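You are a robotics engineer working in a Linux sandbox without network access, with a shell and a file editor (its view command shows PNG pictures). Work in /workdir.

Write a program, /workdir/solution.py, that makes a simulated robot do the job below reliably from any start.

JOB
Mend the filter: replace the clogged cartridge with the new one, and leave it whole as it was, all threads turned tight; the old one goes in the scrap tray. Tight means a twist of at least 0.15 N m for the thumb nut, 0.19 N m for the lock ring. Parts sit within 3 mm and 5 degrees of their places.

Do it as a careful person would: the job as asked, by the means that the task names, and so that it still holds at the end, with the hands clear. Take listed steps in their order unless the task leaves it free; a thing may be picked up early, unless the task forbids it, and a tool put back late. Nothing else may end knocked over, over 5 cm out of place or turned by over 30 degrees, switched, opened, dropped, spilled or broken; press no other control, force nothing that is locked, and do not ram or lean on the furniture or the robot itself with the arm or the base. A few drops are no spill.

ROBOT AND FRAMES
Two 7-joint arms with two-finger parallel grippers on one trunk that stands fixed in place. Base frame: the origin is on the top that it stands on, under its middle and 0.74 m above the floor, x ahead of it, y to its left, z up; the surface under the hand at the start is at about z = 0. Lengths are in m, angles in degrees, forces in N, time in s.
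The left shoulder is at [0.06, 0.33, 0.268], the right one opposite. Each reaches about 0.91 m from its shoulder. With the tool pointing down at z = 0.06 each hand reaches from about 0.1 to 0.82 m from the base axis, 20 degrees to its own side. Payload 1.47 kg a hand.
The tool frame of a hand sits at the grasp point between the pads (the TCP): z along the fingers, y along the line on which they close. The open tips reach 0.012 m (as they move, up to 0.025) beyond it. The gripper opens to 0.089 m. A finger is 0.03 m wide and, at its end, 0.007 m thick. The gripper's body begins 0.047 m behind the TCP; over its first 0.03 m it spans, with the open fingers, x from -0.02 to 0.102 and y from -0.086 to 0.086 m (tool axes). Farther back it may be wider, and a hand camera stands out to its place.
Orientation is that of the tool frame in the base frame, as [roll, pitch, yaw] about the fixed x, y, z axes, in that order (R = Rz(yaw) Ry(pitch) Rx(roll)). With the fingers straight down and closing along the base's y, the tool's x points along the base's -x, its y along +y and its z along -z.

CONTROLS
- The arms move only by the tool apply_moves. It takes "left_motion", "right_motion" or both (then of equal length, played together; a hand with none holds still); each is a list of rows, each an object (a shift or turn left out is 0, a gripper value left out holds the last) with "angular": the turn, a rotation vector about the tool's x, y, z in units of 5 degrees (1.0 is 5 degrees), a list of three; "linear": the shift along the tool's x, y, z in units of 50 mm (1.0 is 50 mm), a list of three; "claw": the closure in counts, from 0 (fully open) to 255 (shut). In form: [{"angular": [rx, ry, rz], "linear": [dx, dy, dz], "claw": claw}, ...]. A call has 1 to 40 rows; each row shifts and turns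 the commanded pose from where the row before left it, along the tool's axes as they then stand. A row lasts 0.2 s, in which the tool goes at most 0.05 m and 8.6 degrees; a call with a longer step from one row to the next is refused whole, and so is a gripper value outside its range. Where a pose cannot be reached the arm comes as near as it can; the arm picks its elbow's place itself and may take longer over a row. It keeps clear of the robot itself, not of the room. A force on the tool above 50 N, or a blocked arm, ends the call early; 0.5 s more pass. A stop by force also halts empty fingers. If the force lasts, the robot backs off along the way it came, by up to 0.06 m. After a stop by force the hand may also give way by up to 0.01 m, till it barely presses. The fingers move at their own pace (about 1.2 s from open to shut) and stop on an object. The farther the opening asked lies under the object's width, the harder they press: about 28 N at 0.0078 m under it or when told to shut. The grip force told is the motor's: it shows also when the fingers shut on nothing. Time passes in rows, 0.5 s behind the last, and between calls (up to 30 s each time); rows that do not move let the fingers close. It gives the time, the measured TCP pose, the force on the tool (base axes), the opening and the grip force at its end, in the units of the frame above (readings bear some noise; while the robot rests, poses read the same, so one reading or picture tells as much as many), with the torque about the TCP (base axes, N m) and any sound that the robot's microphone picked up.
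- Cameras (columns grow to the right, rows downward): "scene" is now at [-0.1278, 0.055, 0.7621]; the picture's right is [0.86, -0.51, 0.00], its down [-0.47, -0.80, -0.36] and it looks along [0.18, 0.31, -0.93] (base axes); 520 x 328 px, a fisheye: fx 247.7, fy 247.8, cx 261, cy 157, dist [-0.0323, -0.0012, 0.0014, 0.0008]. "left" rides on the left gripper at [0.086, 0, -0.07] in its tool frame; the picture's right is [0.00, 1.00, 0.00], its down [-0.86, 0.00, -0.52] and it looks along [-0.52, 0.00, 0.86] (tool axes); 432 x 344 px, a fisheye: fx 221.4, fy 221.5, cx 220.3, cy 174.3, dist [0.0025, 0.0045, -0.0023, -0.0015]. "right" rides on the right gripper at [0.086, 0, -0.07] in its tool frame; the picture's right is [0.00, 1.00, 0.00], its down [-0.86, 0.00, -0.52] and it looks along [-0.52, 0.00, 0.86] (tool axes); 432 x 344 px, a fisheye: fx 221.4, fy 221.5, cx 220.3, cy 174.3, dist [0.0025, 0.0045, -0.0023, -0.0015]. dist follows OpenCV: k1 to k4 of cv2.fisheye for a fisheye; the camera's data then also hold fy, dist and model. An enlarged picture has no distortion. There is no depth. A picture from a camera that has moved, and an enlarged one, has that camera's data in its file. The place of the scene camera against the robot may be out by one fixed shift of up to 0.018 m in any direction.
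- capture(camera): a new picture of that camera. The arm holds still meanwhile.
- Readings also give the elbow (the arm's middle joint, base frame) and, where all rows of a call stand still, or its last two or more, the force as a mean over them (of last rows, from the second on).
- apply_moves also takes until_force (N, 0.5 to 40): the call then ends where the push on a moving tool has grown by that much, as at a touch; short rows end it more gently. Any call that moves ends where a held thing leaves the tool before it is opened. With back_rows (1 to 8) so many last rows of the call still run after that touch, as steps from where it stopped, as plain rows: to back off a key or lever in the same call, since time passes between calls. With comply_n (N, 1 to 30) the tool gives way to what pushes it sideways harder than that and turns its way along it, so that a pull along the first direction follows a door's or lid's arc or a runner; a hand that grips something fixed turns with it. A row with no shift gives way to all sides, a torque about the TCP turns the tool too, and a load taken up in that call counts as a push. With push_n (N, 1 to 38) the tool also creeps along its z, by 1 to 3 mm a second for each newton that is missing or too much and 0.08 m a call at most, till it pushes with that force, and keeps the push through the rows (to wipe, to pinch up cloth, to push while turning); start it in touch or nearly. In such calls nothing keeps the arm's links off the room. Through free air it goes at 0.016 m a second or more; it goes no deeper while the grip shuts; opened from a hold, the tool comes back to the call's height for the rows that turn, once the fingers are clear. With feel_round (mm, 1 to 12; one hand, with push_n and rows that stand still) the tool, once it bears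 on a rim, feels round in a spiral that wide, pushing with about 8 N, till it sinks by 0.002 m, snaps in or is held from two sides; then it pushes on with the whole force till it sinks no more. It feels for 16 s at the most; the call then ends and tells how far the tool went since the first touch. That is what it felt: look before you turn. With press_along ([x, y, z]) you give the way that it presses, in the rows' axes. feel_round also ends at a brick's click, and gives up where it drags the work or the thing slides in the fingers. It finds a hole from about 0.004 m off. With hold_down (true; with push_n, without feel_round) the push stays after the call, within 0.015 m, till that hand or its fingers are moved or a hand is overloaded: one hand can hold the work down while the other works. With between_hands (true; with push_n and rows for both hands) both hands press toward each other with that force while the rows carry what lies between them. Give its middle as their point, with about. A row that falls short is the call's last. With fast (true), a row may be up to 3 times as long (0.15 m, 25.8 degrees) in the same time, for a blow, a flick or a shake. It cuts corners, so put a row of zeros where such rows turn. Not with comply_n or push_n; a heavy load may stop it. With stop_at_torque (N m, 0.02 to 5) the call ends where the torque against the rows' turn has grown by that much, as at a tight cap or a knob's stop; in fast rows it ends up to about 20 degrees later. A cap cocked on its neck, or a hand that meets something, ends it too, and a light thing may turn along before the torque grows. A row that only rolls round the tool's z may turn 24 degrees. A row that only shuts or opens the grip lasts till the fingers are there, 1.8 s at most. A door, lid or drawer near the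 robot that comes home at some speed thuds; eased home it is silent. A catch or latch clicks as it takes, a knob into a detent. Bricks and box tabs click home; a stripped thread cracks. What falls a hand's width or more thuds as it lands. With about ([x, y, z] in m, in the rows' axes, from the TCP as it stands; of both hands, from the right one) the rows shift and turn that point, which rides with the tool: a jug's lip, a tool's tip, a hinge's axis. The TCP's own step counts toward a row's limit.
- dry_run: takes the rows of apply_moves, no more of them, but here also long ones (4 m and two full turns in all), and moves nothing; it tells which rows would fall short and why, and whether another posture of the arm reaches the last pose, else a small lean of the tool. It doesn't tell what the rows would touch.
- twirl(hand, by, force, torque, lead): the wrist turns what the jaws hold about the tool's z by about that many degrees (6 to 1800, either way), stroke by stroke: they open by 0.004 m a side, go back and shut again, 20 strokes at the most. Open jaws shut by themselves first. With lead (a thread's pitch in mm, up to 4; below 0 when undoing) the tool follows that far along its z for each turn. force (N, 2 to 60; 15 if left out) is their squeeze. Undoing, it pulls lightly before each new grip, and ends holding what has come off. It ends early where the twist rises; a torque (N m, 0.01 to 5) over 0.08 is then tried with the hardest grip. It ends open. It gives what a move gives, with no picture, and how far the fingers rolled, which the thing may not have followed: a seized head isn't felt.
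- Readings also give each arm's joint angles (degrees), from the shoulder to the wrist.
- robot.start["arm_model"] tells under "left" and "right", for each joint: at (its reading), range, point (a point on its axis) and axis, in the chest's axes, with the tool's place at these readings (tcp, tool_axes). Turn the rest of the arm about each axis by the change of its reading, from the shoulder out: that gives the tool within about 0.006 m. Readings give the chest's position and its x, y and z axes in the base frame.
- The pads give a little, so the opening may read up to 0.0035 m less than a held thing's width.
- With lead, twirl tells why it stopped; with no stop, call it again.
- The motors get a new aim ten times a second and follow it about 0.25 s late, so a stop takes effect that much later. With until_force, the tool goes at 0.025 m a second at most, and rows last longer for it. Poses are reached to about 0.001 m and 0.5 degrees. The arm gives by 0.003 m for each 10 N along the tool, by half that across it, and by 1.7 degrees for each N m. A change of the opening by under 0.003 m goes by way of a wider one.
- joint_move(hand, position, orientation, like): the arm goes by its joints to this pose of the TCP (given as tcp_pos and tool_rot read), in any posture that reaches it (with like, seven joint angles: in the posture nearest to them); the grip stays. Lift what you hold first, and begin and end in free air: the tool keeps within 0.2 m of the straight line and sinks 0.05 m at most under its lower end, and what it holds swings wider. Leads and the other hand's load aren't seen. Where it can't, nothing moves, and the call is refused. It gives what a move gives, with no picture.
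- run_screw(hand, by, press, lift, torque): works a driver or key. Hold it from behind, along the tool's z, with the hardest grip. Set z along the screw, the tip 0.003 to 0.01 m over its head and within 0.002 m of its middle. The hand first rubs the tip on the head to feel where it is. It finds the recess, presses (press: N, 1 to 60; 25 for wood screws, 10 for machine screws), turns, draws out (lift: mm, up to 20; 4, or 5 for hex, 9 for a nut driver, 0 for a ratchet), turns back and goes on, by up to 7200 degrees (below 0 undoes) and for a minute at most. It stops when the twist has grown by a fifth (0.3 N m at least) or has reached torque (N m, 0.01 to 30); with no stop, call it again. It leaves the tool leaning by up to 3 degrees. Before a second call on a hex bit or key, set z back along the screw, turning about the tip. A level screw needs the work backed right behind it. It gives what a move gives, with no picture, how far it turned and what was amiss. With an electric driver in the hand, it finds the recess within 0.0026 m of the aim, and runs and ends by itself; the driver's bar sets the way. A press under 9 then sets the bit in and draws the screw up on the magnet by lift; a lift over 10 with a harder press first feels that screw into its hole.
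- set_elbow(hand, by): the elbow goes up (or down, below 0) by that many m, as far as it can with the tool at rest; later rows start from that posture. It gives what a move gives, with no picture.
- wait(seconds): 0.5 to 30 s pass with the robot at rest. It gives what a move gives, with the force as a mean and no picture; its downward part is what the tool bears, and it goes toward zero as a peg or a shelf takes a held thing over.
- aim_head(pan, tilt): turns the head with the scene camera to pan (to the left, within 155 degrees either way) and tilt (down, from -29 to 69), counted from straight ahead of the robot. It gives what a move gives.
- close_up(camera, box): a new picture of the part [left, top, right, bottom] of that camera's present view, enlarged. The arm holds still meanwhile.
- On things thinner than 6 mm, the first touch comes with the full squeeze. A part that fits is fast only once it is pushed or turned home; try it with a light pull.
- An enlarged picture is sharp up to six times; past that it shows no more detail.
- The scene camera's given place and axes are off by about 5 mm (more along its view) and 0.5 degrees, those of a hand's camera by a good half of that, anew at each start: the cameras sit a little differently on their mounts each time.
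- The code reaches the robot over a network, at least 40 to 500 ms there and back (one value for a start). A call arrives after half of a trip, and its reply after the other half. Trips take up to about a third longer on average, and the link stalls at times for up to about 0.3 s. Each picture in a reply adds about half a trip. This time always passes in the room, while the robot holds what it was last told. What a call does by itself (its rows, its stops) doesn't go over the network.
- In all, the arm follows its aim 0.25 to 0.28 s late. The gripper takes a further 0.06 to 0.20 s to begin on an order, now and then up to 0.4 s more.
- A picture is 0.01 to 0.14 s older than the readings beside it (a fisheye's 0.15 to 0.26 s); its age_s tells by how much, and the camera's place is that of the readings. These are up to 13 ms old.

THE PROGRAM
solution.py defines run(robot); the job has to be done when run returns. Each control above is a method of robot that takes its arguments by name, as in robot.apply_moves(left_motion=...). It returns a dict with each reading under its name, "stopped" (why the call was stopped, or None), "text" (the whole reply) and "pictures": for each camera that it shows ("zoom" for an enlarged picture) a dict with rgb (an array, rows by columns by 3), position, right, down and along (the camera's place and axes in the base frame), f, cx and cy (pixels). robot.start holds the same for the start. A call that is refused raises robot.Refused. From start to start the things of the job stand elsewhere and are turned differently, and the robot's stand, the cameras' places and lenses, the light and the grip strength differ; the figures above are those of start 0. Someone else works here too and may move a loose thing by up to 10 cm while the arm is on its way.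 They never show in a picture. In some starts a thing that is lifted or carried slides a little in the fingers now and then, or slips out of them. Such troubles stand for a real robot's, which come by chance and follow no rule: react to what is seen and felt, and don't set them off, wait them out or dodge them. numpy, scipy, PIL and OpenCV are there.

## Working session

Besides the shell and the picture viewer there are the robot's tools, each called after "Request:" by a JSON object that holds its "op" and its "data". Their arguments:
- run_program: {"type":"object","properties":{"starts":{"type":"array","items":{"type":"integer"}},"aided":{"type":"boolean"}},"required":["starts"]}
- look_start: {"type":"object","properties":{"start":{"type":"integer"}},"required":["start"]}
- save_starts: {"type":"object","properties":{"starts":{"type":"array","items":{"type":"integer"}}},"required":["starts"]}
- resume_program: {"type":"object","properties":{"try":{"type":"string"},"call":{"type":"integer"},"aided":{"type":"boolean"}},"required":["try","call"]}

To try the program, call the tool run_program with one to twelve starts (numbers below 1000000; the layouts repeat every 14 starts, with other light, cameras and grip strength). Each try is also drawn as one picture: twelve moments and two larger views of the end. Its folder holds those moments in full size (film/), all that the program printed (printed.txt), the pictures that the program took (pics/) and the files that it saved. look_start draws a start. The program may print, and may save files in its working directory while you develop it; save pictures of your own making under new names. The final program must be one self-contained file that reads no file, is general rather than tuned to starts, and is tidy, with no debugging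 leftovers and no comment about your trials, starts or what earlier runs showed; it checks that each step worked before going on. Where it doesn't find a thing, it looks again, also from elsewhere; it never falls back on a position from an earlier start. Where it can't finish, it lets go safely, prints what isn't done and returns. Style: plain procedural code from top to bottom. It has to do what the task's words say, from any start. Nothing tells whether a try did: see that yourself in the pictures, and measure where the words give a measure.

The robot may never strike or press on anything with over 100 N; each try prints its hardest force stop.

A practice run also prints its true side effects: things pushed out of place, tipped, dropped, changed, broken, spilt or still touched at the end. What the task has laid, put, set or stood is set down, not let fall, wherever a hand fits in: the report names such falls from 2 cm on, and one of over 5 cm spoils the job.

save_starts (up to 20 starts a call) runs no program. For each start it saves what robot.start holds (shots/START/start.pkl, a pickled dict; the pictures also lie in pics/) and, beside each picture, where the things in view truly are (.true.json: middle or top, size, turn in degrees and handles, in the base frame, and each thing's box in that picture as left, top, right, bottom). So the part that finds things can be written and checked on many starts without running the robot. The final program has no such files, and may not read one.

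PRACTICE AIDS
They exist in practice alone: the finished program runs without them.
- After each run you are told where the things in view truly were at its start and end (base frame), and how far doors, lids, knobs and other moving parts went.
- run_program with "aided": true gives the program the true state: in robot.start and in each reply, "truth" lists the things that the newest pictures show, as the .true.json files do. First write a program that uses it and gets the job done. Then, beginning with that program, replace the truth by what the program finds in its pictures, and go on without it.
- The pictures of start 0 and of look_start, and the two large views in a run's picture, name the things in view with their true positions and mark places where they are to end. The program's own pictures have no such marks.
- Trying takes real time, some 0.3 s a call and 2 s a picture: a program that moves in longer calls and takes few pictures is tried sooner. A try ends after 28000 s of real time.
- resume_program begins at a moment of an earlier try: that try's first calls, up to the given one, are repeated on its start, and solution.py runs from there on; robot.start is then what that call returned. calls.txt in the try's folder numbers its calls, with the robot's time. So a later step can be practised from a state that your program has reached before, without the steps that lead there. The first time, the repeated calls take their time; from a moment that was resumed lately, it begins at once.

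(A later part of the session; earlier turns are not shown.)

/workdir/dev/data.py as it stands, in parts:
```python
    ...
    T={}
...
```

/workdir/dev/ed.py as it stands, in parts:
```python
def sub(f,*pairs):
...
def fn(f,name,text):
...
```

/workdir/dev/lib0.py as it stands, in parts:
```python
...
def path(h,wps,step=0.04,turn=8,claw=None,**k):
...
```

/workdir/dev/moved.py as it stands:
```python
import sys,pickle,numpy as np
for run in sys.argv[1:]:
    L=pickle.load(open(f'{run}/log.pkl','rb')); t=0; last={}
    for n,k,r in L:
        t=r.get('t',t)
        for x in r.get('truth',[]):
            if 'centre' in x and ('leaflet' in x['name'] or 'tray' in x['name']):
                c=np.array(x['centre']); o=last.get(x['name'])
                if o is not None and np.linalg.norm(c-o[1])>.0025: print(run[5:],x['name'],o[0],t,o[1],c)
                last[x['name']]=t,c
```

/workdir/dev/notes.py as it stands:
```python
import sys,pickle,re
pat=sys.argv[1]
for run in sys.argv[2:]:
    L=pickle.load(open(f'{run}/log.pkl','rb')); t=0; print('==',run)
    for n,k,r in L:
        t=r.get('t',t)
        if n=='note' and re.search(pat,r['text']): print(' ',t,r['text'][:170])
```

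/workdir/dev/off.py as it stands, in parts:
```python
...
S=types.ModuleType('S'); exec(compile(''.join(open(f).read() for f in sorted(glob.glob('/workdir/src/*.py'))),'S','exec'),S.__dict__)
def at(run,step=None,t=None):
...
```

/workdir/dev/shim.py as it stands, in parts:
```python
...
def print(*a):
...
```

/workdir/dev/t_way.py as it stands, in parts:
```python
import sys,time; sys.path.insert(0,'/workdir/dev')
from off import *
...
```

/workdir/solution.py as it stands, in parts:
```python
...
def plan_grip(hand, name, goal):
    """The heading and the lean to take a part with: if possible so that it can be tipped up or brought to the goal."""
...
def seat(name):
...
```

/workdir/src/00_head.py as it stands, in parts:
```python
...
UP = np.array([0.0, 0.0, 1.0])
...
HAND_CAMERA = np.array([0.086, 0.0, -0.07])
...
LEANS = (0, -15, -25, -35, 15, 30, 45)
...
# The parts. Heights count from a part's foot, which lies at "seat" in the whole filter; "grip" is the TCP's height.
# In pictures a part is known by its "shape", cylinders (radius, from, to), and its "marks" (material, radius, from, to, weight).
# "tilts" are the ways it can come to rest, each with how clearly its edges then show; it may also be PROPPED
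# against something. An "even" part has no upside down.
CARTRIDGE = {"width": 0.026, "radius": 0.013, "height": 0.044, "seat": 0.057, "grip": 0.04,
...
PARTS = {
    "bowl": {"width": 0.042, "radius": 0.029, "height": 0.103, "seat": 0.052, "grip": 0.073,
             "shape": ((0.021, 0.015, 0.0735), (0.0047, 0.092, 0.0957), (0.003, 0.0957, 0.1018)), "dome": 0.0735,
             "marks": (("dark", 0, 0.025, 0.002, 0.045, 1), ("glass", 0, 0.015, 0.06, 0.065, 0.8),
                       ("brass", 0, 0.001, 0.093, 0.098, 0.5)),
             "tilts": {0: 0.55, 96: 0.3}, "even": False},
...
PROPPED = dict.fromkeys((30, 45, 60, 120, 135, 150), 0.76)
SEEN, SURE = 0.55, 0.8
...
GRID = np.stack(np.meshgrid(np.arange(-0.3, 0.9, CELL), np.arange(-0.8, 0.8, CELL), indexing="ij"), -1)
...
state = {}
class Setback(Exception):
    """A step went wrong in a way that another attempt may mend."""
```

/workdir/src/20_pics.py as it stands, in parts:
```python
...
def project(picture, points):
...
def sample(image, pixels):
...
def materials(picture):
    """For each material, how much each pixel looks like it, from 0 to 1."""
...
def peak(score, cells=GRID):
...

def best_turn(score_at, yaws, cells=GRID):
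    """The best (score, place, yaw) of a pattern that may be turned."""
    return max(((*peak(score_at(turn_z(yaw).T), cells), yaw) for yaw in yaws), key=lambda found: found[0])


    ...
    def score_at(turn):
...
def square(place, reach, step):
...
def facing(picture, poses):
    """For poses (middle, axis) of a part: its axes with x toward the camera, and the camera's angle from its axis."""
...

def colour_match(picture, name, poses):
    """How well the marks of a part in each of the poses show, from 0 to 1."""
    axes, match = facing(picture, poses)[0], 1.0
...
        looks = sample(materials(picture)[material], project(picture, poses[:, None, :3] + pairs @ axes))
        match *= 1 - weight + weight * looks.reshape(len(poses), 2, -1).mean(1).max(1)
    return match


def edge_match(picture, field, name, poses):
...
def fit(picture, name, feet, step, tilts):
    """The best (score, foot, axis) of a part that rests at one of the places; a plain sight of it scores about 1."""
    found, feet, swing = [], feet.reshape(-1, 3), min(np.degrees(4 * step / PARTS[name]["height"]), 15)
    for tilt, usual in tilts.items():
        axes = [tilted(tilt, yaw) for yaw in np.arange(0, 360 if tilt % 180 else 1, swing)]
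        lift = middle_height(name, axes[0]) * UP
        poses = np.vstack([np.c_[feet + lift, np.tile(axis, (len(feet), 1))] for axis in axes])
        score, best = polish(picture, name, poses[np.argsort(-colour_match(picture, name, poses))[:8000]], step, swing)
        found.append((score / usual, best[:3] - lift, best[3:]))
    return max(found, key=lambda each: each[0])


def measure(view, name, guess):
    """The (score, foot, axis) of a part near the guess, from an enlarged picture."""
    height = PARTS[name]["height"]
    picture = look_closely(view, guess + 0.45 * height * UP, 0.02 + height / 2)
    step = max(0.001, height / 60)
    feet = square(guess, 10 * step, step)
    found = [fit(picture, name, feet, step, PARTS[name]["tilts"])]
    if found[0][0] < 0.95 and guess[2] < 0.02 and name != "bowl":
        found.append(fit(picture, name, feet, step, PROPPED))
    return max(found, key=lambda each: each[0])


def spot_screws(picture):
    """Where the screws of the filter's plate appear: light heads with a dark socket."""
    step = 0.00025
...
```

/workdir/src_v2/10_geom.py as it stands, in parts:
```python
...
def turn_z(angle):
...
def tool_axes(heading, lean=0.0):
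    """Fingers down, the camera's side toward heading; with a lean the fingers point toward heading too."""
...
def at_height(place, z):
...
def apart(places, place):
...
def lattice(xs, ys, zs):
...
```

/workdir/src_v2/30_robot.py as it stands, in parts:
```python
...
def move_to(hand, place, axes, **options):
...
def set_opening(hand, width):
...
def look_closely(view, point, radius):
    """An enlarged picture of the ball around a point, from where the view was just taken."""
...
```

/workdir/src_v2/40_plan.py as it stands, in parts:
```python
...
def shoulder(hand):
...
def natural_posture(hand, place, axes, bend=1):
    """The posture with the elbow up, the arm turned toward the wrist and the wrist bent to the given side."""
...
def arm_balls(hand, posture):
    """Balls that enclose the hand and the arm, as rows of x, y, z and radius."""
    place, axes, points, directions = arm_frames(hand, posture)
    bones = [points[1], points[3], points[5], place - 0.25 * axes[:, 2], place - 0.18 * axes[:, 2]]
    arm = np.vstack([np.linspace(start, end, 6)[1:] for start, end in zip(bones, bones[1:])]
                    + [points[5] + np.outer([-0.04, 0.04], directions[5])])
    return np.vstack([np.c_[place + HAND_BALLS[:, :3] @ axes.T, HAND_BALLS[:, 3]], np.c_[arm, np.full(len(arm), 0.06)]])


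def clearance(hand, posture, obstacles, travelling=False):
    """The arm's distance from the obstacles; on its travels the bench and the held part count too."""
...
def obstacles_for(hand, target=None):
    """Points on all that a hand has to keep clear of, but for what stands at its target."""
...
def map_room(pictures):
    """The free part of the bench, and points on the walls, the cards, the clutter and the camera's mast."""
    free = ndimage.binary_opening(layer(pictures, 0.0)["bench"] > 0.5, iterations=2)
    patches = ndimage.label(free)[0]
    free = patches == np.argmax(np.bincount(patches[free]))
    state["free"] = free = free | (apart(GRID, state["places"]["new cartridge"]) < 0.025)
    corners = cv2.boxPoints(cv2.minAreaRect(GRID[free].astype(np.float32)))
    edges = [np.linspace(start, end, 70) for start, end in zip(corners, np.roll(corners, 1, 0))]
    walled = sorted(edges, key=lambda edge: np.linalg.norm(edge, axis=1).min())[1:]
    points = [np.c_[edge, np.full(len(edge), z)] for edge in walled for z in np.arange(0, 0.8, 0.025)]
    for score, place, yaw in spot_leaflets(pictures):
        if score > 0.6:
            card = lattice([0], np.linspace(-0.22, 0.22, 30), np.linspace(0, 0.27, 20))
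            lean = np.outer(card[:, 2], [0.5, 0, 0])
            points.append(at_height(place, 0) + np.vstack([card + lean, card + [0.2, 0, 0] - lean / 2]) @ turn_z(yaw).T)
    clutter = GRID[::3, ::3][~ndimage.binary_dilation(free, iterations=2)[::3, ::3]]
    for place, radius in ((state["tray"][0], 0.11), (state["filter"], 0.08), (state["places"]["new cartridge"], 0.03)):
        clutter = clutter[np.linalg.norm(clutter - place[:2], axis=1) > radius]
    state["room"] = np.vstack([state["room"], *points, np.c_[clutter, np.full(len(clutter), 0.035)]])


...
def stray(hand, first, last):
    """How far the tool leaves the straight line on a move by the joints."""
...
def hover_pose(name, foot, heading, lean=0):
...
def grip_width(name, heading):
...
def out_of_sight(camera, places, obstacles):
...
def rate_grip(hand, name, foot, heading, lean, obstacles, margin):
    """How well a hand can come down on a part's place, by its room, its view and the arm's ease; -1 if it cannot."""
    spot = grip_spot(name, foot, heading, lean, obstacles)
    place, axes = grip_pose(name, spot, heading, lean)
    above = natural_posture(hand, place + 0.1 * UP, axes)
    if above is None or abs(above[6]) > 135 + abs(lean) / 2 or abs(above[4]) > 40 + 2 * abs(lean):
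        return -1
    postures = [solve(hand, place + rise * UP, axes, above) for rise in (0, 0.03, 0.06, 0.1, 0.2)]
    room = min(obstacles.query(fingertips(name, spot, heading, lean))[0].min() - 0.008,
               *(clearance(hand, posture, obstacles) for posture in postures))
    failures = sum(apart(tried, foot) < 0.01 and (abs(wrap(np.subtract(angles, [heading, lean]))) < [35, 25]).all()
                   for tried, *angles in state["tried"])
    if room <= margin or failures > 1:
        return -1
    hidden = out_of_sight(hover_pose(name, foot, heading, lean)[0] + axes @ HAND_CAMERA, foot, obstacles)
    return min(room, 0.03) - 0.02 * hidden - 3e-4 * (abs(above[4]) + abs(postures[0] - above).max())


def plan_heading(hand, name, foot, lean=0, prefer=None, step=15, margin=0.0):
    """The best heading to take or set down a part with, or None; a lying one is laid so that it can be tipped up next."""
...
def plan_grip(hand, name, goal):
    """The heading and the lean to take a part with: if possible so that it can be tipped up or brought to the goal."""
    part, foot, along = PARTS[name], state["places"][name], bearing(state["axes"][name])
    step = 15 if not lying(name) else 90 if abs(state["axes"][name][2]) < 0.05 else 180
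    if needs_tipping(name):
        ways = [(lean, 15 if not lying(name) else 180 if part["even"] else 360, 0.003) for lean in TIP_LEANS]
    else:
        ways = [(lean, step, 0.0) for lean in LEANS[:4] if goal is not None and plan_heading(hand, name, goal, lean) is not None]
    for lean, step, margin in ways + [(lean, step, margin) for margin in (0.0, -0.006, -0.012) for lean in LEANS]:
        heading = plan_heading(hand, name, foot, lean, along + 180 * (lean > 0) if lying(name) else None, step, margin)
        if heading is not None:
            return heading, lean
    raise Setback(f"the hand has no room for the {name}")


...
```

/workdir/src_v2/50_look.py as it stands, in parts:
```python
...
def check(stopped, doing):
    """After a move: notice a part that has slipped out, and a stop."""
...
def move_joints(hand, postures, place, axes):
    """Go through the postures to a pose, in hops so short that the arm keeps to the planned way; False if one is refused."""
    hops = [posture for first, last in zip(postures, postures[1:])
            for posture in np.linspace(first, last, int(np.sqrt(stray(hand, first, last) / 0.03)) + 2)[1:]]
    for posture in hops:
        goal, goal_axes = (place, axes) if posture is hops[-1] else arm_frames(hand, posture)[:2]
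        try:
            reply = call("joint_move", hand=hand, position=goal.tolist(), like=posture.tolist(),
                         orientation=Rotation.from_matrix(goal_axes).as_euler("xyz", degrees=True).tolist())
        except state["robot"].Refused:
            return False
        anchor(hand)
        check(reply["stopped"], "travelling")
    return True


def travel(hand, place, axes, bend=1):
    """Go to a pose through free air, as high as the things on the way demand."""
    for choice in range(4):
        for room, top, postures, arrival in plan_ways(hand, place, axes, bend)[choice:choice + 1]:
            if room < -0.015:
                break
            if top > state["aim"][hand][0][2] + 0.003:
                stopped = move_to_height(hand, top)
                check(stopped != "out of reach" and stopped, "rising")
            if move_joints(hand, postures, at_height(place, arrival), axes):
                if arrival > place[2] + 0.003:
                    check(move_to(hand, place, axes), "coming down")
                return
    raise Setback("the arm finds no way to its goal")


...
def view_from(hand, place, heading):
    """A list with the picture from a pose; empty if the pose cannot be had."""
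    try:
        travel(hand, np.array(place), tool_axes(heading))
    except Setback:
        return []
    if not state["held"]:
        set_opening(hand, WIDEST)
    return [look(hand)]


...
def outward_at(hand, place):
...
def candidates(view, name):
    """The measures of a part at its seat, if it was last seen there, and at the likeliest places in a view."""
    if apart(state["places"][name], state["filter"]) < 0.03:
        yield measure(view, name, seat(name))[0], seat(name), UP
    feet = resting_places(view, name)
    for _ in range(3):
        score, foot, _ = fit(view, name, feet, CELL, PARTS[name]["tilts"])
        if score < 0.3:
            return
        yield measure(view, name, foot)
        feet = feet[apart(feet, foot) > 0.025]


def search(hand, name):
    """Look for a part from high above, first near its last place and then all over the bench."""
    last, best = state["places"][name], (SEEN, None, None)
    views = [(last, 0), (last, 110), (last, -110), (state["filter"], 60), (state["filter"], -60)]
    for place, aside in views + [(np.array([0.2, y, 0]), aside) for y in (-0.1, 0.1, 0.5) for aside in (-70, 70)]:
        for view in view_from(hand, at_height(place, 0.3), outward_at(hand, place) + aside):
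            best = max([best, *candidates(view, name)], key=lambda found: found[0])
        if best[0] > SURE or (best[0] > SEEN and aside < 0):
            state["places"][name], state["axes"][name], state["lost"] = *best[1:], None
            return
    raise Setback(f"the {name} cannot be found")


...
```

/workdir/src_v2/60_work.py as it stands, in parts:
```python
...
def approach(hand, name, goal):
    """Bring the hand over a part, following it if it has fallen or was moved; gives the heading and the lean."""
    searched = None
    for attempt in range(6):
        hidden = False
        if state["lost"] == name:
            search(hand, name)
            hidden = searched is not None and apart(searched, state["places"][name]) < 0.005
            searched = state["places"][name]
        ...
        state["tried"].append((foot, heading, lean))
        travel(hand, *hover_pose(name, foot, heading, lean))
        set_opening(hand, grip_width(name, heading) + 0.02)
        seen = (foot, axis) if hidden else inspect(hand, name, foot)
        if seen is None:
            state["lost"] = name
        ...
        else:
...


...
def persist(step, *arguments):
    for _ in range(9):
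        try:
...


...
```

```bash
cd /workdir && python - <<'EOF'
import sys; sys.path.insert(0,'/workdir/dev')
from ed import *
sub('00_head.py',
('''# In pictures a part is known by its "shape", cylinders (radius, from, to), and its "marks" (material, radius, from, to, weight).
# "tilts" are the ways it can come to rest, each with how clearly its edges then show; it may also be PROPPED
# against something. An "even" part has no upside down.''',
'''# In pictures a part is known by its "shape", cylinders (radius, from, to), and by its "marks" (material, offset
# toward the camera, offset to each side, from, to, weight). "tilts" are the ways it can come to rest, each with how
# clearly its edges then show; it may also be PROPPED against something. An "even" part has no upside down.'''))
fn('20_pics.py','colour_match','''
def colour_match(picture, name, poses):
    """How well the marks of a part in each of the poses show, from 0 to 1; seen end-on, those on its side are hidden."""
    (axes, angles), match = facing(picture, poses), 1.0
    for material, front, side, low, high, weight in PARTS[name]["marks"]:
        pairs = lattice([front], [-side, side], np.arange(low, high + 0.001, 0.005) - PARTS[name]["height"] / 2)
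        looks = sample(materials(picture)[material], project(picture, poses[:, None, :3] + pairs @ axes))
        match *= 1 - weight * (1 - looks.reshape(len(poses), 2, -1).mean(1).max(1)) * ((angles > 10) | (front == 0))
    return match
''')
fn('20_pics.py','measure','''
def measure(view, name, guess):
    """The (score, foot, axis) of a part near the guess, from an enlarged picture: standing, else lying, else propped."""
    height, tilts = PARTS[name]["height"], PARTS[name]["tilts"].items()
    picture = look_closely(view, guess + 0.45 * height * UP, 0.02 + height / 2)
    step = max(0.001, height / 60)
    feet = square(guess, 10 * step, step)
    found = fit(picture, name, feet, step, {tilt: usual for tilt, usual in tilts if tilt % 180 == 0})
    if guess[2] < 0.02 and found[0] < SURE:
        found = best_of([found, fit(picture, name, feet, step, {tilt: usual for tilt, usual in tilts if tilt % 180})])
    if guess[2] < 0.02 and found[0] < 0.95 and name != "bowl":
        found = best_of([found, fit(picture, name, feet, step, PROPPED)])
    return found
''')
sub('20_pics.py',
('''    return max(found, key=lambda each: each[0])


def measure''','''    return best_of(found)


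def measure'''),
('''def best_turn(score_at, yaws, cells=GRID):''','''def best_of(finds):
    return max(finds, key=lambda found: found[0])


def best_turn(score_at, yaws, cells=GRID):'''),
('''max(((*peak(score_at(turn_z(yaw).T), cells), yaw) for yaw in yaws), key=lambda found: found[0])''','''best_of((*peak(score_at(turn_z(yaw).T), cells), yaw) for yaw in yaws)'''))
sub('40_plan.py',
('''+ [points[5] + np.outer([-0.04, 0.04], directions[5])])''','''+ [points[joint] + np.outer([-half, half], directions[joint]) for joint, half in ((3, 0.06), (5, 0.04))])'''),
('''    corners = cv2.boxPoints(cv2.minAreaRect(GRID[free].astype(np.float32)))
''','''    middle, size, angle = cv2.minAreaRect(GRID[free].astype(np.float32))
    corners = cv2.boxPoints((middle, (size[0] - 0.03, size[1] - 0.03), angle))
'''),
('''    if room <= margin or failures > 1:
        return -1
    hidden = out_of_sight(hover_pose(name, foot, heading, lean)[0] + axes @ HAND_CAMERA, foot, obstacles)
''','''    hidden = out_of_sight(hover_pose(name, foot, heading, lean)[0] + axes @ HAND_CAMERA, foot, obstacles)
    if room <= margin or failures > 1 or (hidden and margin > 0):
        return -1
'''),
('''    """How well a hand can come down on a part's place, by its room, its view and the arm's ease; -1 if it cannot."""''',
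'''    """How well a hand can come down on a part's place, by its room, its view and the arm's ease; -1 if it cannot.

    A margin above zero also demands that the part is in view.
    """'''),
('''        ways = [(lean, step, 0.0) for lean in LEANS[:4] if goal is not None and plan_heading(hand, name, goal, lean) is not None]
''','''        leans = [lean for lean in LEANS[:4] if goal is None or plan_heading(hand, name, goal, lean) is not None]
        ways = [(lean, step, margin) for margin in (0.002, 0.0) for lean in leans]
'''),
('''    raise Setback(f"the hand has no room for the {name}")''','''    state.update(tried=[], lost=name)
    raise Setback(f"the hand has no room for the {name}")'''))
sub('50_look.py',
('''    hops = [posture for first, last in zip(postures, postures[1:])
            for posture in np.linspace(first, last, int(np.sqrt(stray(hand, first, last) / 0.03)) + 2)[1:]]
''','''    hops = []
    for first, last in zip(postures, postures[1:]):
        count = max(np.sqrt(stray(hand, first, last) / 0.03), abs(last - first)[4] / 35)
        hops.extend(np.linspace(first, last, int(count) + 2)[1:])
'''),
('''check(move_to(hand, place, axes), "coming down")''','''check(move_to(hand, place, axes, until_force=10), "coming down")'''),
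('''    try:
        travel(hand, np.array(place), tool_axes(heading))
    except Setback:
        return []
''','''    place, axes = np.array(place), tool_axes(heading)
    if clearance(hand, natural_posture(hand, place, axes), obstacles_for(hand)) < 0:
        return []
    try:
        travel(hand, place, axes)
    except Setback:
        return []
'''),
('''        yield measure(view, name, foot)
        feet = feet[apart(feet, foot) > 0.025]
''','''        feet = feet[apart(feet, foot) > 0.025]
        score, foot, axis = measure(view, name, foot)
        # The filter's own fittings resemble the parts, so a find beside them has to be plain.
        yield score - 0.25 * (apart(foot, state["filter"]) < 0.05), foot, axis
'''),
('''        for view in view_from(hand, at_height(place, 0.3), outward_at(hand, place) + aside):
            best = max([best, *candidates(view, name)], key=lambda found: found[0])
        if best[0] > SURE or (best[0] > SEEN and aside < 0):
            state["places"][name], state["axes"][name], state["lost"] = *best[1:], None
            return
    raise Setback(f"the {name} cannot be found")
''','''        outward = outward_at(hand, place)
        place = place + max(0.22 - apart(place, shoulder(hand)), 0) * turn_z(outward)[:, 0]
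        for view in view_from(hand, at_height(place, 0.3), outward + aside):
            best = best_of([best, *candidates(view, name)])
        if best[0] > SURE - 0.1 * (aside < 0):
            break
    if best[1] is None:
        raise Setback(f"the {name} cannot be found")
    state["places"][name], state["axes"][name], state["lost"] = *best[1:], None
'''))
sub('60_work.py',
('''        travel(hand, *hover_pose(name, foot, heading, lean))
        set_opening(hand, grip_width(name, heading) + 0.02)
''','''        set_opening(hand, grip_width(name, heading) + 0.02)
        travel(hand, *hover_pose(name, foot, heading, lean))
'''),('for _ in range(9):','for _ in range(14):'))
EOF
python dev/t_way.py 025_start56 025_start63 024_start50 025_start62 025_start67 024_start43 024_start45
```

```text
025_start56 (55, -1, -90, 25) in 0.037 0.21 0.21 [ 18. -45.   0. 135.] | out 0.027 0.19 0.20 [-44. -45.   0. 135.] | park 0.038 0.29 0.35 [-43. -45.   0. 135.] 3s
025_start63 (55, 1, 50, 25) in 0.038 0.24 0.24  | out 0.028 0.23 0.23  | park 0.050 0.33 0.35  2s
024_start50 (55, 1, 45, 40) in 0.028 0.24 0.24  | out 0.027 0.23 0.23  | park 0.037 0.33 0.35  2s
025_start62 (55, 1, -145, 35) in 0.032 0.23 0.23  | out 0.025 0.23 0.23  | park 0.160 0.33 0.35  2s
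025_start67 (55, 1, -140, 30) in 0.033 0.24 0.24  | out 0.020 0.23 0.23  | park 0.119 0.33 0.35  2s
024_start43 (55, -1, 85, 20) in 0.037 0.21 0.21 [ 18. -45.   0. 135.] | out 0.021 0.23 0.41  | park 0.022 0.23 0.55  2s
024_start45 (55, -1, -95, 25) in 0.017 0.27 0.27  | out 0.027 0.19 0.20 [-41. -45.   0. 135.] | park 0.037 0.27 0.35 [-40. -45.   0. 135.] 3s
```

```bash
cd /workdir && python - <<'EOF'
import sys,time; sys.path.insert(0,'/workdir/dev')
from off import *
for run in sorted(glob.glob('runs/02[345]_*')):
    at(run[5:],step=7); st=S.state; st.update(tried=[],lost=None); st.setdefault('axes',dict.fromkeys(S.PARTS,S.UP)); t0=time.time()
    print(run[5:],int(run[14:])%14,st['places']['new cartridge'].round(3),S.plan_grip('left','new cartridge',S.seat('new cartridge')),f'{time.time()-t0:.1f}')
EOF
cat src/*.py dev/shim.py dev/e13.py > solution.py
```

```text
023_start28 0 [0.26  0.128 0.   ] (np.float64(56.89999999999998), 0) 0.8
023_start31 3 [0.34  0.332 0.   ] (np.float64(25.099999999999994), 0) 0.7
023_start34 6 [0.132 0.084 0.   ] (np.float64(189.9), 0) 0.7
023_start35 7 [0.18  0.236 0.   ] (np.float64(279.9006981331185), -25) 1.3
023_start36 8 [0.264 0.228 0.   ] (np.float64(309.99965093290905), -15) 0.9
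023_start39 11 [0.084 0.052 0.   ] (np.float64(53.4001745330138), -15) 0.8
024_start42 0 [0.256 0.12  0.   ] (np.float64(235.9), 0) 0.9
024_start43 1 [0.208 0.364 0.   ] (np.float64(69.70034906709094), -25) 1.4
024_start45 3 [0.344 0.336 0.   ] (np.float64(40.19999999999999), 0) 1.0
024_start48 6 [0.136 0.084 0.   ] (np.float64(175.9001745330138), 0) 0.7
024_start49 7 [0.18  0.236 0.   ] (np.float64(281.99965093290905), -25) 1.3
024_start50 8 [0.268 0.228 0.   ] (np.float64(96.80000000000001), 0) 0.8
024_start53 11 [0.084 0.052 0.   ] (np.float64(53.7), -15) 0.8
024_start54 12 [0.26  0.264 0.   ] (np.float64(-10.799999999999997), -15) 1.0
025_start56 0 [0.256 0.128 0.   ] (np.float64(56.80000000000001), 0) 0.9
025_start57 1 [0.208 0.364 0.   ] (np.float64(-11.400174533013825), -25) 1.3
025_start59 3 [0.348 0.336 0.   ] (np.float64(83.99982546698618), 0) 0.8
025_start60 4 [0.272 0.148 0.   ] (np.float64(227.5998254669862), 0) 0.8
025_start62 6 [0.136 0.08  0.   ] (np.float64(175.9), 0) 0.6
025_start63 7 [0.18  0.236 0.   ] (np.float64(280.20000000000005), -25) 1.4
025_start66 10 [0.16  0.016 0.   ] (np.float64(230.6), 0) 0.7
025_start67 11 [0.088 0.048 0.   ] (np.float64(67.99965093450403), -15) 0.9
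```

Request:
{"op": "run_program", "data": {"starts": [81,70,77,73,78,76,72,82], "aided": true}}

```text
start 81: the program ran to its end; ended at 94 s after 47 calls; force stops 0; side effects: none; picture: runs/026_start81/film.png
truly, at the start (base frame, m): cartridge middle [0.086, 0.048, 0.022], turned -67.0 degrees; baffle disc middle [0.168, -0.012, 0.106], turned -135.0 degrees; filter bowl middle [0.168, -0.012, 0.104], turned -135.0 degrees; thumb nut middle [0.168, -0.012, 0.118], turned -135.0 degrees; lock ring middle [0.168, -0.012, 0.053], turned -135.0 degrees; clogged cartridge middle [0.168, -0.012, 0.079], turned -135.0 degrees; scrap tray top [0.243, 0.253, 0.004], turned -106.0 degrees; filter leaflet middle [0.388, -0.059, 0.133], turned -144.0 degrees; scrap tray middle [0.243, 0.253, 0.018], turned -106.0 degrees
truly, at the end (base frame, m): cartridge middle [0.086, 0.048, 0.022], turned -67.0 degrees; baffle disc middle [0.168, -0.012, 0.106], turned -135.0 degrees; filter bowl middle [0.168, -0.012, 0.104], turned -135.0 degrees; thumb nut middle [0.168, -0.012, 0.118], turned -135.0 degrees; lock ring middle [0.168, -0.012, 0.053], turned -135.0 degrees; clogged cartridge middle [0.168, -0.012, 0.079], turned -135.0 degrees; scrap tray top [0.243, 0.253, 0.004], turned -106.0 degrees; scrap tray middle [0.243, 0.253, 0.018], turned -106.0 degrees; filter leaflet middle [0.388, -0.059, 0.133], turned -144.0 degrees
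73.8 Trying again: the arm cannot get at the lock ring.
73.8 Trying again: the arm cannot get at the lock ring.
73.8 Trying again: the arm cannot get at the lock ring.
73.8 Trying again: the arm cannot get at the lock ring.
73.8 Trying again: the arm cannot get at the lock ring.
73.8 Trying again: the arm cannot get at the lock ring.
73.8 Trying again: the arm cannot get at the lock ring.
73.8 Trying again: the arm cannot get at the lock ring.
73.8 Trying again: the arm cannot get at the lock ring.
73.8 Trying again: the arm cannot get at the lock ring.
73.8 Trying again: the arm cannot get at the lock ring.
73.8 Trying again: the arm cannot get at the lock ring.
73.8 Trying again: the arm cannot get at the lock ring.
73.8 Trying again: the arm cannot get at the lock ring.
73.8 Giving up: the arm cannot get at the lock ring. Not done: take off the lock ring and the b

start 70: the program ran to its end; ended at 1409 s after 868 calls; force stops 0; side effects: none; picture: runs/026_start70/film.png
truly, at the start (base frame, m): cartridge middle [0.255, 0.126, 0.022], turned -27.0 degrees; baffle disc middle [0.277, 0.26, 0.106], turned -90.0 degrees; filter bowl middle [0.277, 0.26, 0.104], turned -90.0 degrees; thumb nut middle [0.277, 0.26, 0.118], turned -90.0 degrees; lock ring middle [0.277, 0.26, 0.053], turned -90.0 degrees; clogged cartridge middle [0.277, 0.26, 0.079], turned -90.0 degrees; scrap tray top [0.248, 0.46, 0.004], turned 159.0 degrees; filter leaflet middle [0.472, 0.14, 0.133], turned -77.0 degrees; scrap tray middle [0.248, 0.46, 0.018], turned 159.0 degrees; round locating stop middle [0.259, -0.16, 0.014], turned -90.0 degrees; spacer sleeve middle [0.329, -0.205, 0.016], turned -90.0 degrees
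truly, at the end (base frame, m): cartridge middle [0.277, 0.26, 0.079], turned 145.0 degrees; baffle disc middle [0.277, 0.26, 0.106], turned -90.0 degrees; filter bowl middle [0.277, 0.26, 0.104], turned -150.0 degrees; thumb nut middle [0.277, 0.26, 0.118], turned 115.0 degrees; lock ring middle [0.277, 0.26, 0.052], turned 167.0 degrees; clogged cartridge middle [0.253, 0.461, 0.026], turned -105.0 degrees; scrap tray top [0.248, 0.46, 0.004], turned 159.0 degrees; spacer sleeve middle [0.329, -0.265, 0.016], turned -90.0 degrees; rest pad middle [0.261, -0.277, 0.006], turned -90.0 degrees; spacer sleeve middle [0.329, -0.205, 0.016], turned -90.0 degrees; rest pad middle [0.261, -0.219, 0.006], turned -90.0 degrees; round locating stop middle [0.259, -0.16, 0.014], turned -90.0 degrees; pine rail blank middle [0.184, -0.203, 0.01], turned -90.0 degrees; filter leaflet middle [0.483, 0.138, 0.133], turned -80.0 degrees; scrap tray middle [0.248, 0.46, 0.018], turned 159.0 degrees; jig leaflet middle [0.556, -0.495, 0.133], turned -90.0 degrees
499.3 INJECT thumb nut 4
501.9 Trying again: the thumb nut slipped out of the fingers.
506.4 Trying again: the hand has no room for the thumb nut.
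516.3 Trying again: the hand has no room for the thumb nut.
526.4 Trying again: the hand has no room for the thumb nut.
562.3 Trying again: stopped while reaching for the thumb nut: stopped in row 10 (left hand): the
743.8 INJECT new cartridge 7
745.8 Trying again: the new cartridge slipped out of the fingers.
1078.4 Trying again: the bowl slipped out of the fingers.
1409.1 The filter is mended.

start 77: the program ran to its end; ended at 1382 s after 793 calls; force stops 0; side effects: none; picture: runs/026_start77/film.png
truly, at the start (base frame, m): cartridge middle [0.176, 0.235, 0.022], turned 106.0 degrees; baffle disc middle [0.277, 0.16, 0.106], turned -90.0 degrees; filter bowl middle [0.277, 0.16, 0.104], turned -90.0 degrees; thumb nut middle [0.277, 0.16, 0.118], turned -90.0 degrees; lock ring middle [0.277, 0.16, 0.053], turned -90.0 degrees; clogged cartridge middle [0.277, 0.16, 0.079], turned -90.0 degrees; scrap tray top [0.244, 0.387, 0.004], turned -85.0 degrees; scrap tray middle [0.244, 0.387, 0.018], turned -85.0 degrees; filter leaflet middle [0.521, 0.165, 0.133], turned -70.0 degrees
truly, at the end (base frame, m): cartridge middle [0.277, 0.16, 0.079], turned 25.0 degrees; baffle disc middle [0.277, 0.16, 0.106], turned -89.0 degrees; filter bowl middle [0.277, 0.16, 0.103], turned -151.0 degrees; thumb nut middle [0.277, 0.16, 0.118], turned 126.0 degrees; lock ring middle [0.277, 0.16, 0.052], turned 148.0 degrees; clogged cartridge middle [0.249, 0.389, 0.026], turned -26.0 degrees; scrap tray top [0.244, 0.387, 0.004], turned -85.0 degrees; spacer sleeve middle [0.329, -0.305, 0.016], turned -90.0 degrees; round locating stop middle [0.259, -0.26, 0.014], turned -90.0 degrees; spacer sleeve middle [0.329, -0.365, 0.016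], turned -90.0 degrees; rest pad middle [0.261, -0.319, 0.006], turned -90.0 degrees; rest pad middle [0.261, -0.377, 0.006], turned -90.0 degrees; pine rail blank middle [0.184, -0.303, 0.01], turned -90.0 degrees; scrap tray middle [0.244, 0.387, 0.018], turned -85.0 degrees; filter leaflet middle [0.521, 0.165, 0.133], turned -70.0 degrees
631.5 INJECT new cartridge 7
633.9 Trying again: the new cartridge slipped out of the fingers.
1049.1 INJECT bowl 11
1051.5 Trying again: the bowl slipped out of the fingers.
1381.6 The filter is mended.

start 73: the program ran to its end; ended at 1414 s after 783 calls; force stops 1, the hardest at 50 N; side effects: filter nut on the floor; picture: runs/026_start73/film.png
truly, at the start (base frame, m): cartridge middle [0.344, 0.337, 0.022], turned 122.0 degrees; baffle disc middle [0.277, 0.26, 0.106], turned -90.0 degrees; filter bowl middle [0.277, 0.26, 0.104], turned -90.0 degrees; thumb nut middle [0.277, 0.26, 0.118], turned -90.0 degrees; lock ring middle [0.277, 0.26, 0.053], turned -90.0 degrees; clogged cartridge middle [0.277, 0.26, 0.079], turned -90.0 degrees; scrap tray top [0.215, 0.421, 0.004], turned 172.0 degrees; scrap tray middle [0.215, 0.421, 0.018], turned 172.0 degrees; round locating stop middle [0.259, -0.16, 0.014], turned -90.0 degrees; spacer sleeve middle [0.329, -0.205, 0.016], turned -90.0 degrees; filter leaflet middle [0.538, 0.296, 0.133], turned -95.0 degrees
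truly, at the end (base frame, m): cartridge middle [0.344, 0.337, 0.022], turned 122.0 degrees; baffle disc middle [0.277, 0.26, 0.106], turned -90.0 degrees; filter bowl middle [0.361, 0.159, 0.052], turned -57.0 degrees; lock ring middle [0.361, 0.16, 0.009], turned -42.0 degrees; clogged cartridge middle [0.277, 0.26, 0.079], turned -90.0 degrees; scrap tray top [0.215, 0.421, 0.004], turned 172.0 degrees; spacer sleeve middle [0.329, -0.265, 0.016], turned -90.0 degrees; rest pad middle [0.261, -0.277, 0.006], turned -90.0 degrees; spacer sleeve middle [0.329, -0.205, 0.016], turned -90.0 degrees; rest pad middle [0.261, -0.219, 0.006], turned -90.0 degrees; round locating stop middle [0.259, -0.16, 0.014], turned -90.0 degrees; pine rail blank middle [0.184, -0.203, 0.01], turned -90.0 degrees; scrap tray middle [0.215, 0.421, 0.018], turned 172.0 degrees; filter leaflet middle [0.57, 0.297, 0.133], turned -87.0 degrees; jig leaflet middle [0.555, -0.495, 0.133], turned -90.0 degrees
468.1 INJECT thumb nut 4
471.3 Trying again: the thumb nut slipped out of the fingers.
572.8 Trying again: stopped while coming down: stopped in row 9 (left hand): the force on the to
583.3 Trying again: stopped while coming down: stopped in row 7 (left hand): the force on the to
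598.2 Trying again: stopped while coming down: stopped in row 7 (left hand): the force on the to
610.0 Trying again: stopped while coming down: stopped in row 8 (left hand): the force on the to
610.0 Trying again: the hand has no room for the thumb nut.
697.2 Trying again: the thumb nut cannot be found.
784.8 Trying again: the thumb nut cannot be found.
878.8 Trying again: the thumb nut cannot be found.
968.7 Trying again: the thumb nut cannot be found.
1057.3 Trying again: the thumb nut cannot be found.
1148.0 Trying again: the thumb nut cannot be found.
1236.2 Trying again: the thumb nut cannot be found.
1323.4 Trying again: the thumb nut cannot be found.
1406.8 Giving up: the thumb nut cannot be found. Not done: take off the thumb nut, take off the b

start 78: the program ran to its end; ended at 1585 s after 744 calls; force stops 0; side effects: none; picture: runs/026_start78/film.png
truly, at the start (base frame, m): cartridge middle [0.264, 0.229, 0.022], turned 44.0 degrees; baffle disc middle [0.277, 0.11, 0.106], turned -90.0 degrees; filter bowl middle [0.277, 0.11, 0.104], turned -90.0 degrees; thumb nut middle [0.277, 0.11, 0.118], turned -90.0 degrees; lock ring middle [0.277, 0.11, 0.053], turned -90.0 degrees; clogged cartridge middle [0.277, 0.11, 0.079], turned -90.0 degrees; scrap tray top [0.264, 0.379, 0.004], turned -86.0 degrees; filter leaflet middle [0.538, 0.196, 0.133], turned -85.0 degrees; scrap tray middle [0.264, 0.379, 0.018], turned -86.0 degrees
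truly, at the end (base frame, m): cartridge middle [0.264, 0.229, 0.022], turned 44.0 degrees; baffle disc middle [0.691, -0.347, 0.016], turned 105.0 degrees; filter bowl middle [0.184, 0.02, 0.052], turned -120.0 degrees; thumb nut middle [0.385, 0.035, 0.008], turned -7.0 degrees; lock ring middle [0.184, 0.02, 0.009], turned -88.0 degrees; clogged cartridge middle [0.277, 0.11, 0.079], turned -90.0 degrees; scrap tray top [0.292, 0.395, 0.004], turned -84.0 degrees; round locating stop middle [0.259, -0.31, 0.014], turned -90.0 degrees; spacer sleeve middle [0.329, -0.355, 0.016], turned -90.0 degrees; rest pad middle [0.261, -0.369, 0.006], turned -90.0 degrees; scrap tray middle [0.292, 0.395, 0.018], turned -84.0 degrees; spacer sleeve middle [0.329, -0.415, 0.016], turned -90.0 degrees; pine rail blank middle [0.184, -0.353, 0.01], turned -90.0 degrees; rest pad middle [0.261, -0.427, 0.006], turned -90.0 degrees; filter leaflet middle [0.538, 0.196, 0.133], turned -85.0 degrees
516.6 INJECT baffle disc 5
519.7 Trying again: the baffle disc slipped out of the fingers.
684.8 Trying again: the fingers did not get hold of the baffle disc.
882.1 Trying again: the fingers did not get hold of the baffle disc.
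900.6 Trying again: the fingers did not get hold of the baffle disc.
1015.7 Trying again: stopped while reaching for the baffle disc: stopped in row 7 (left hand): th
1015.7 Trying again: the hand has no room for the baffle disc.
1092.2 Trying again: the fingers did not get hold of the baffle disc.
1105.4 Trying again: stopped while reaching for the baffle disc: stopped in row 7 (left hand): th
1105.4 Trying again: the hand has no room for the baffle disc.
1178.1 Trying again: stopped while reaching for the baffle disc: stopped in row 7 (left hand): th
1191.0 Trying again: stopped while reaching for the baffle disc: stopped in row 7 (left hand): th
1204.2 Trying again: stopped while reaching for the baffle disc: stopped in row 7 (left hand): th
1352.4 Trying again: the fingers did not get hold of the baffle disc.
1369.5 Trying again: the fingers did not get hold of the baffle disc.
1579.3 Giving up: stopped while reaching for the baffle disc: stopped in row 7 (left hand): the f

start 76: the program ran to its end; ended at 1556 s after 716 calls; force stops 0; side effects: none; picture: runs/026_start76/film.png
truly, at the start (base frame, m): cartridge middle [0.134, 0.082, 0.022], turned -13.0 degrees; baffle disc middle [0.238, 0.059, 0.106], turned -135.0 degrees; filter bowl middle [0.238, 0.059, 0.104], turned -135.0 degrees; thumb nut middle [0.238, 0.059, 0.118], turned -135.0 degrees; lock ring middle [0.238, 0.059, 0.053], turned -135.0 degrees; clogged cartridge middle [0.238, 0.059, 0.079], turned -135.0 degrees; scrap tray top [0.214, 0.282, 0.004], turned 171.0 degrees; filter leaflet middle [0.489, -0.013, 0.133], turned -148.0 degrees; scrap tray middle [0.214, 0.282, 0.018], turned 171.0 degrees
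truly, at the end (base frame, m): cartridge middle [0.239, 0.058, 0.079], turned 40.0 degrees; baffle disc middle [0.239, 0.059, 0.106], turned -136.0 degrees; filter bowl middle [0.238, 0.058, 0.104], turned -134.0 degrees; thumb nut middle [0.238, 0.059, 0.118], turned -28.0 degrees; lock ring middle [0.238, 0.059, 0.052], turned -170.0 degrees; clogged cartridge middle [0.221, 0.282, 0.017], turned 73.0 degrees; scrap tray top [0.214, 0.282, 0.004], turned 171.0 degrees; scrap tray middle [0.214, 0.282, 0.018], turned 171.0 degrees; filter leaflet middle [0.489, -0.013, 0.133], turned -148.0 degrees
660.8 INJECT old cartridge 6
664.3 Trying again: the old cartridge slipped out of the fingers.
804.9 INJECT new cartridge 7
807.7 Trying again: the new cartridge slipped out of the fingers.
1003.4 Trying again: the thumb nut slipped out of the fingers.
1555.6 The filter is mended.

start 72: the program ran to its end; ended at 1252 s after 609 calls; force stops 0; side effects: none; picture: runs/026_start72/film.png
truly, at the start (base frame, m): cartridge middle [0.144, 0.222, 0.022], turned -176.0 degrees; baffle disc middle [0.277, 0.16, 0.106], turned -90.0 degrees; filter bowl middle [0.277, 0.16, 0.104], turned -90.0 degrees; thumb nut middle [0.277, 0.16, 0.118], turned -90.0 degrees; lock ring middle [0.277, 0.16, 0.053], turned -90.0 degrees; clogged cartridge middle [0.277, 0.16, 0.079], turned -90.0 degrees; scrap tray top [0.273, 0.338, 0.004], turned 97.0 degrees; filter leaflet middle [0.538, 0.16, 0.133], turned -84.0 degrees; scrap tray middle [0.273, 0.338, 0.018], turned 97.0 degrees
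truly, at the end (base frame, m): cartridge middle [0.277, 0.16, 0.079], turned 154.0 degrees; filter bowl middle [0.364, 0.494, 0.024], turned 11.0 degrees; thumb nut middle [0.277, 0.16, 0.118], turned 92.0 degrees; lock ring middle [0.356, 0.536, 0.028], turned 9.0 degrees; clogged cartridge middle [0.276, 0.34, 0.026], turned -46.0 degrees; scrap tray top [0.273, 0.338, 0.004], turned 97.0 degrees; spacer sleeve middle [0.329, -0.305, 0.016], turned -90.0 degrees; round locating stop middle [0.259, -0.26, 0.014], turned -90.0 degrees; scrap tray middle [0.273, 0.338, 0.018], turned 97.0 degrees; spacer sleeve middle [0.329, -0.365, 0.016], turned -90.0 degrees; rest pad middle [0.261, -0.319, 0.006], turned -90.0 degrees; rest pad middle [0.261, -0.377, 0.006], turned -90.0 degrees; pine rail blank middle [0.184, -0.303, 0.01], turned -90.0 degrees; filter leaflet middle [0.538, 0.16, 0.133], turned -84.0 degrees
531.2 INJECT thumb nut 4
534.9 Trying again: the thumb nut slipped out of the fingers.
1042.6 INJECT bowl 11
1045.5 Trying again: the bowl slipped out of the fingers.
1094.5 Trying again: the place for the bowl is not as it was.
1102.3 Trying again: the place for the bowl is not as it was.
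1113.3 Trying again: the place for the bowl is not as it was.
1124.3 Trying again: the place for the bowl is not as it was.
1130.8 Trying again: the place for the bowl is not as it was.
1142.1 Trying again: the place for the bowl is not as it was.
1148.3 Trying again: the place for the bowl is not as it was.
1155.7 Trying again: the place for the bowl is not as it was.
1162.9 Trying again: the place for the bowl is not as it was.
1173.9 Trying again: the place for the bowl is not as it was.
1185.1 Trying again: the place for the bowl is not as it was.
1195.5 Trying again: the place for the bowl is not as it was.
1205.7 Trying again: the place for the bowl is not as it was.
1222.9 Giving up: the place for the bowl is not as it was. Not done: put the bowl back, tighten t

start 82: the program ran to its end; ended at 1335 s after 733 calls; force stops 0; side effects: none; picture: runs/026_start82/film.png
truly, at the start (base frame, m): cartridge middle [0.256, 0.262, 0.022], turned 41.0 degrees; baffle disc middle [0.238, 0.059, 0.106], turned -135.0 degrees; filter bowl middle [0.238, 0.059, 0.104], turned -135.0 degrees; thumb nut middle [0.238, 0.059, 0.118], turned -135.0 degrees; lock ring middle [0.238, 0.059, 0.053], turned -135.0 degrees; clogged cartridge middle [0.238, 0.059, 0.079], turned -135.0 degrees; scrap tray top [0.402, 0.218, 0.004], turned -130.0 degrees; filter leaflet middle [0.488, -0.014, 0.133], turned -119.0 degrees; scrap tray middle [0.402, 0.218, 0.018], turned -130.0 degrees
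truly, at the end (base frame, m): cartridge middle [0.238, 0.059, 0.079], turned -1.0 degrees; baffle disc middle [0.239, 0.058, 0.106], turned 109.0 degrees; filter bowl middle [0.238, 0.058, 0.104], turned -134.0 degrees; thumb nut middle [0.238, 0.059, 0.118], turned -95.0 degrees; lock ring middle [0.238, 0.059, 0.052], turned -164.0 degrees; clogged cartridge middle [0.407, 0.226, 0.026], turned 150.0 degrees; scrap tray top [0.4, 0.22, 0.004], turned -130.0 degrees; scrap tray middle [0.4, 0.22, 0.018], turned -130.0 degrees; filter leaflet middle [0.492, -0.018, 0.133], turned -121.0 degrees
665.2 INJECT baffle disc 8
667.6 Trying again: the baffle disc slipped out of the fingers.
740.5 INJECT thumb nut 9
742.8 Trying again: the thumb nut slipped out of the fingers.
1334.5 The filter is mended.
```

```bash
cd /workdir; python dev/trace.py 026_start81 60 74 J | cut -c1-330 | head -12; python dev/t_way.py 026_start81; python dev/moved.py runs/026_*; python dev/notes.py 'ROOM -|REFUSED' runs/026_start7* runs/026_start82 | cut -c1-200 | head -60
```

```text
32 62 travel/travel/move_to p279.9,300.2,350.2 y-110 F-0,0,-0 Tz0.00 w88.8 J8,-50,0,136,0,94,-102
36 68 vel/travel/move_joints/move_joints p279.9,300.2,350.2 y-110 F-0,-1,1 Tz0.00 w88.8 J8,-50,0,136,0,94,-102
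40 73 vel/travel/move_joints/move_joints p279.9,300.2,350.2 y-110 F-1,-0,0 Tz0.00 w88.8 J8,-50,0,136,0,94,-102
     STEP 2 take_off_bowl []
     PRINT Trying again: the arm cannot get at the lock ring.
     PRINT Trying again: the arm cannot get at the lock ring.
     PRINT Trying again: the arm cannot get at the lock ring.
     PRINT Trying again: the arm cannot get at the lock ring.
     PRINT Trying again: the arm cannot get at the lock ring.
     PRINT Trying again: the arm cannot get at the lock ring.
     PRINT Trying again: the arm cannot get at the lock ring.
     PRINT Trying again: the arm cannot get at the lock ring.
026_start70 filter leaflet 587.5 591.7 [0.476 0.139 0.133] [0.482 0.138 0.133]
026_start73 filter leaflet 564.5 572.8 [0.538 0.296 0.133] [0.56  0.295 0.133]
026_start73 filter leaflet 576.7 583.3 [0.56  0.295 0.133] [0.563 0.296 0.133]
026_start73 filter leaflet 591.0 598.2 [0.563 0.296 0.133] [0.568 0.297 0.133]
026_start78 scrap tray 681.5 683.4 [0.264 0.379 0.018] [0.269 0.38  0.018]
026_start78 scrap tray 879.0 880.7 [0.269 0.38  0.017] [0.276 0.381 0.018]
026_start78 scrap tray 880.7 882.1 [0.276 0.381 0.018] [0.28  0.382 0.017]
026_start78 scrap tray 897.3 899.1 [0.28  0.382 0.018] [0.289 0.382 0.018]
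026_start78 scrap tray 1349.3 1351.0 [0.294 0.382 0.018] [0.294 0.389 0.018]
026_start78 scrap tray 1366.0 1367.8 [0.294 0.389 0.018] [0.292 0.395 0.018]
026_start82 filter leaflet 773.0 776.4 [ 0.488 -0.014  0.133] [ 0.492 -0.018  0.133]
== runs/026_start70
== runs/026_start72
== runs/026_start73
== runs/026_start76
== runs/026_start77
== runs/026_start78
== runs/026_start82Traceback (most recent call last):
  File "/workdir/dev/t_way.py", line 5, in <module>
    lean,bend,mid,half=S.plan_ring_strokes('left')[0]; e=S.ring_entry(mid,lean)[0]
                       ~~~~~~~~~~~~~~~~~~~~~~~~~~~^^^
IndexError: list index out of range
```

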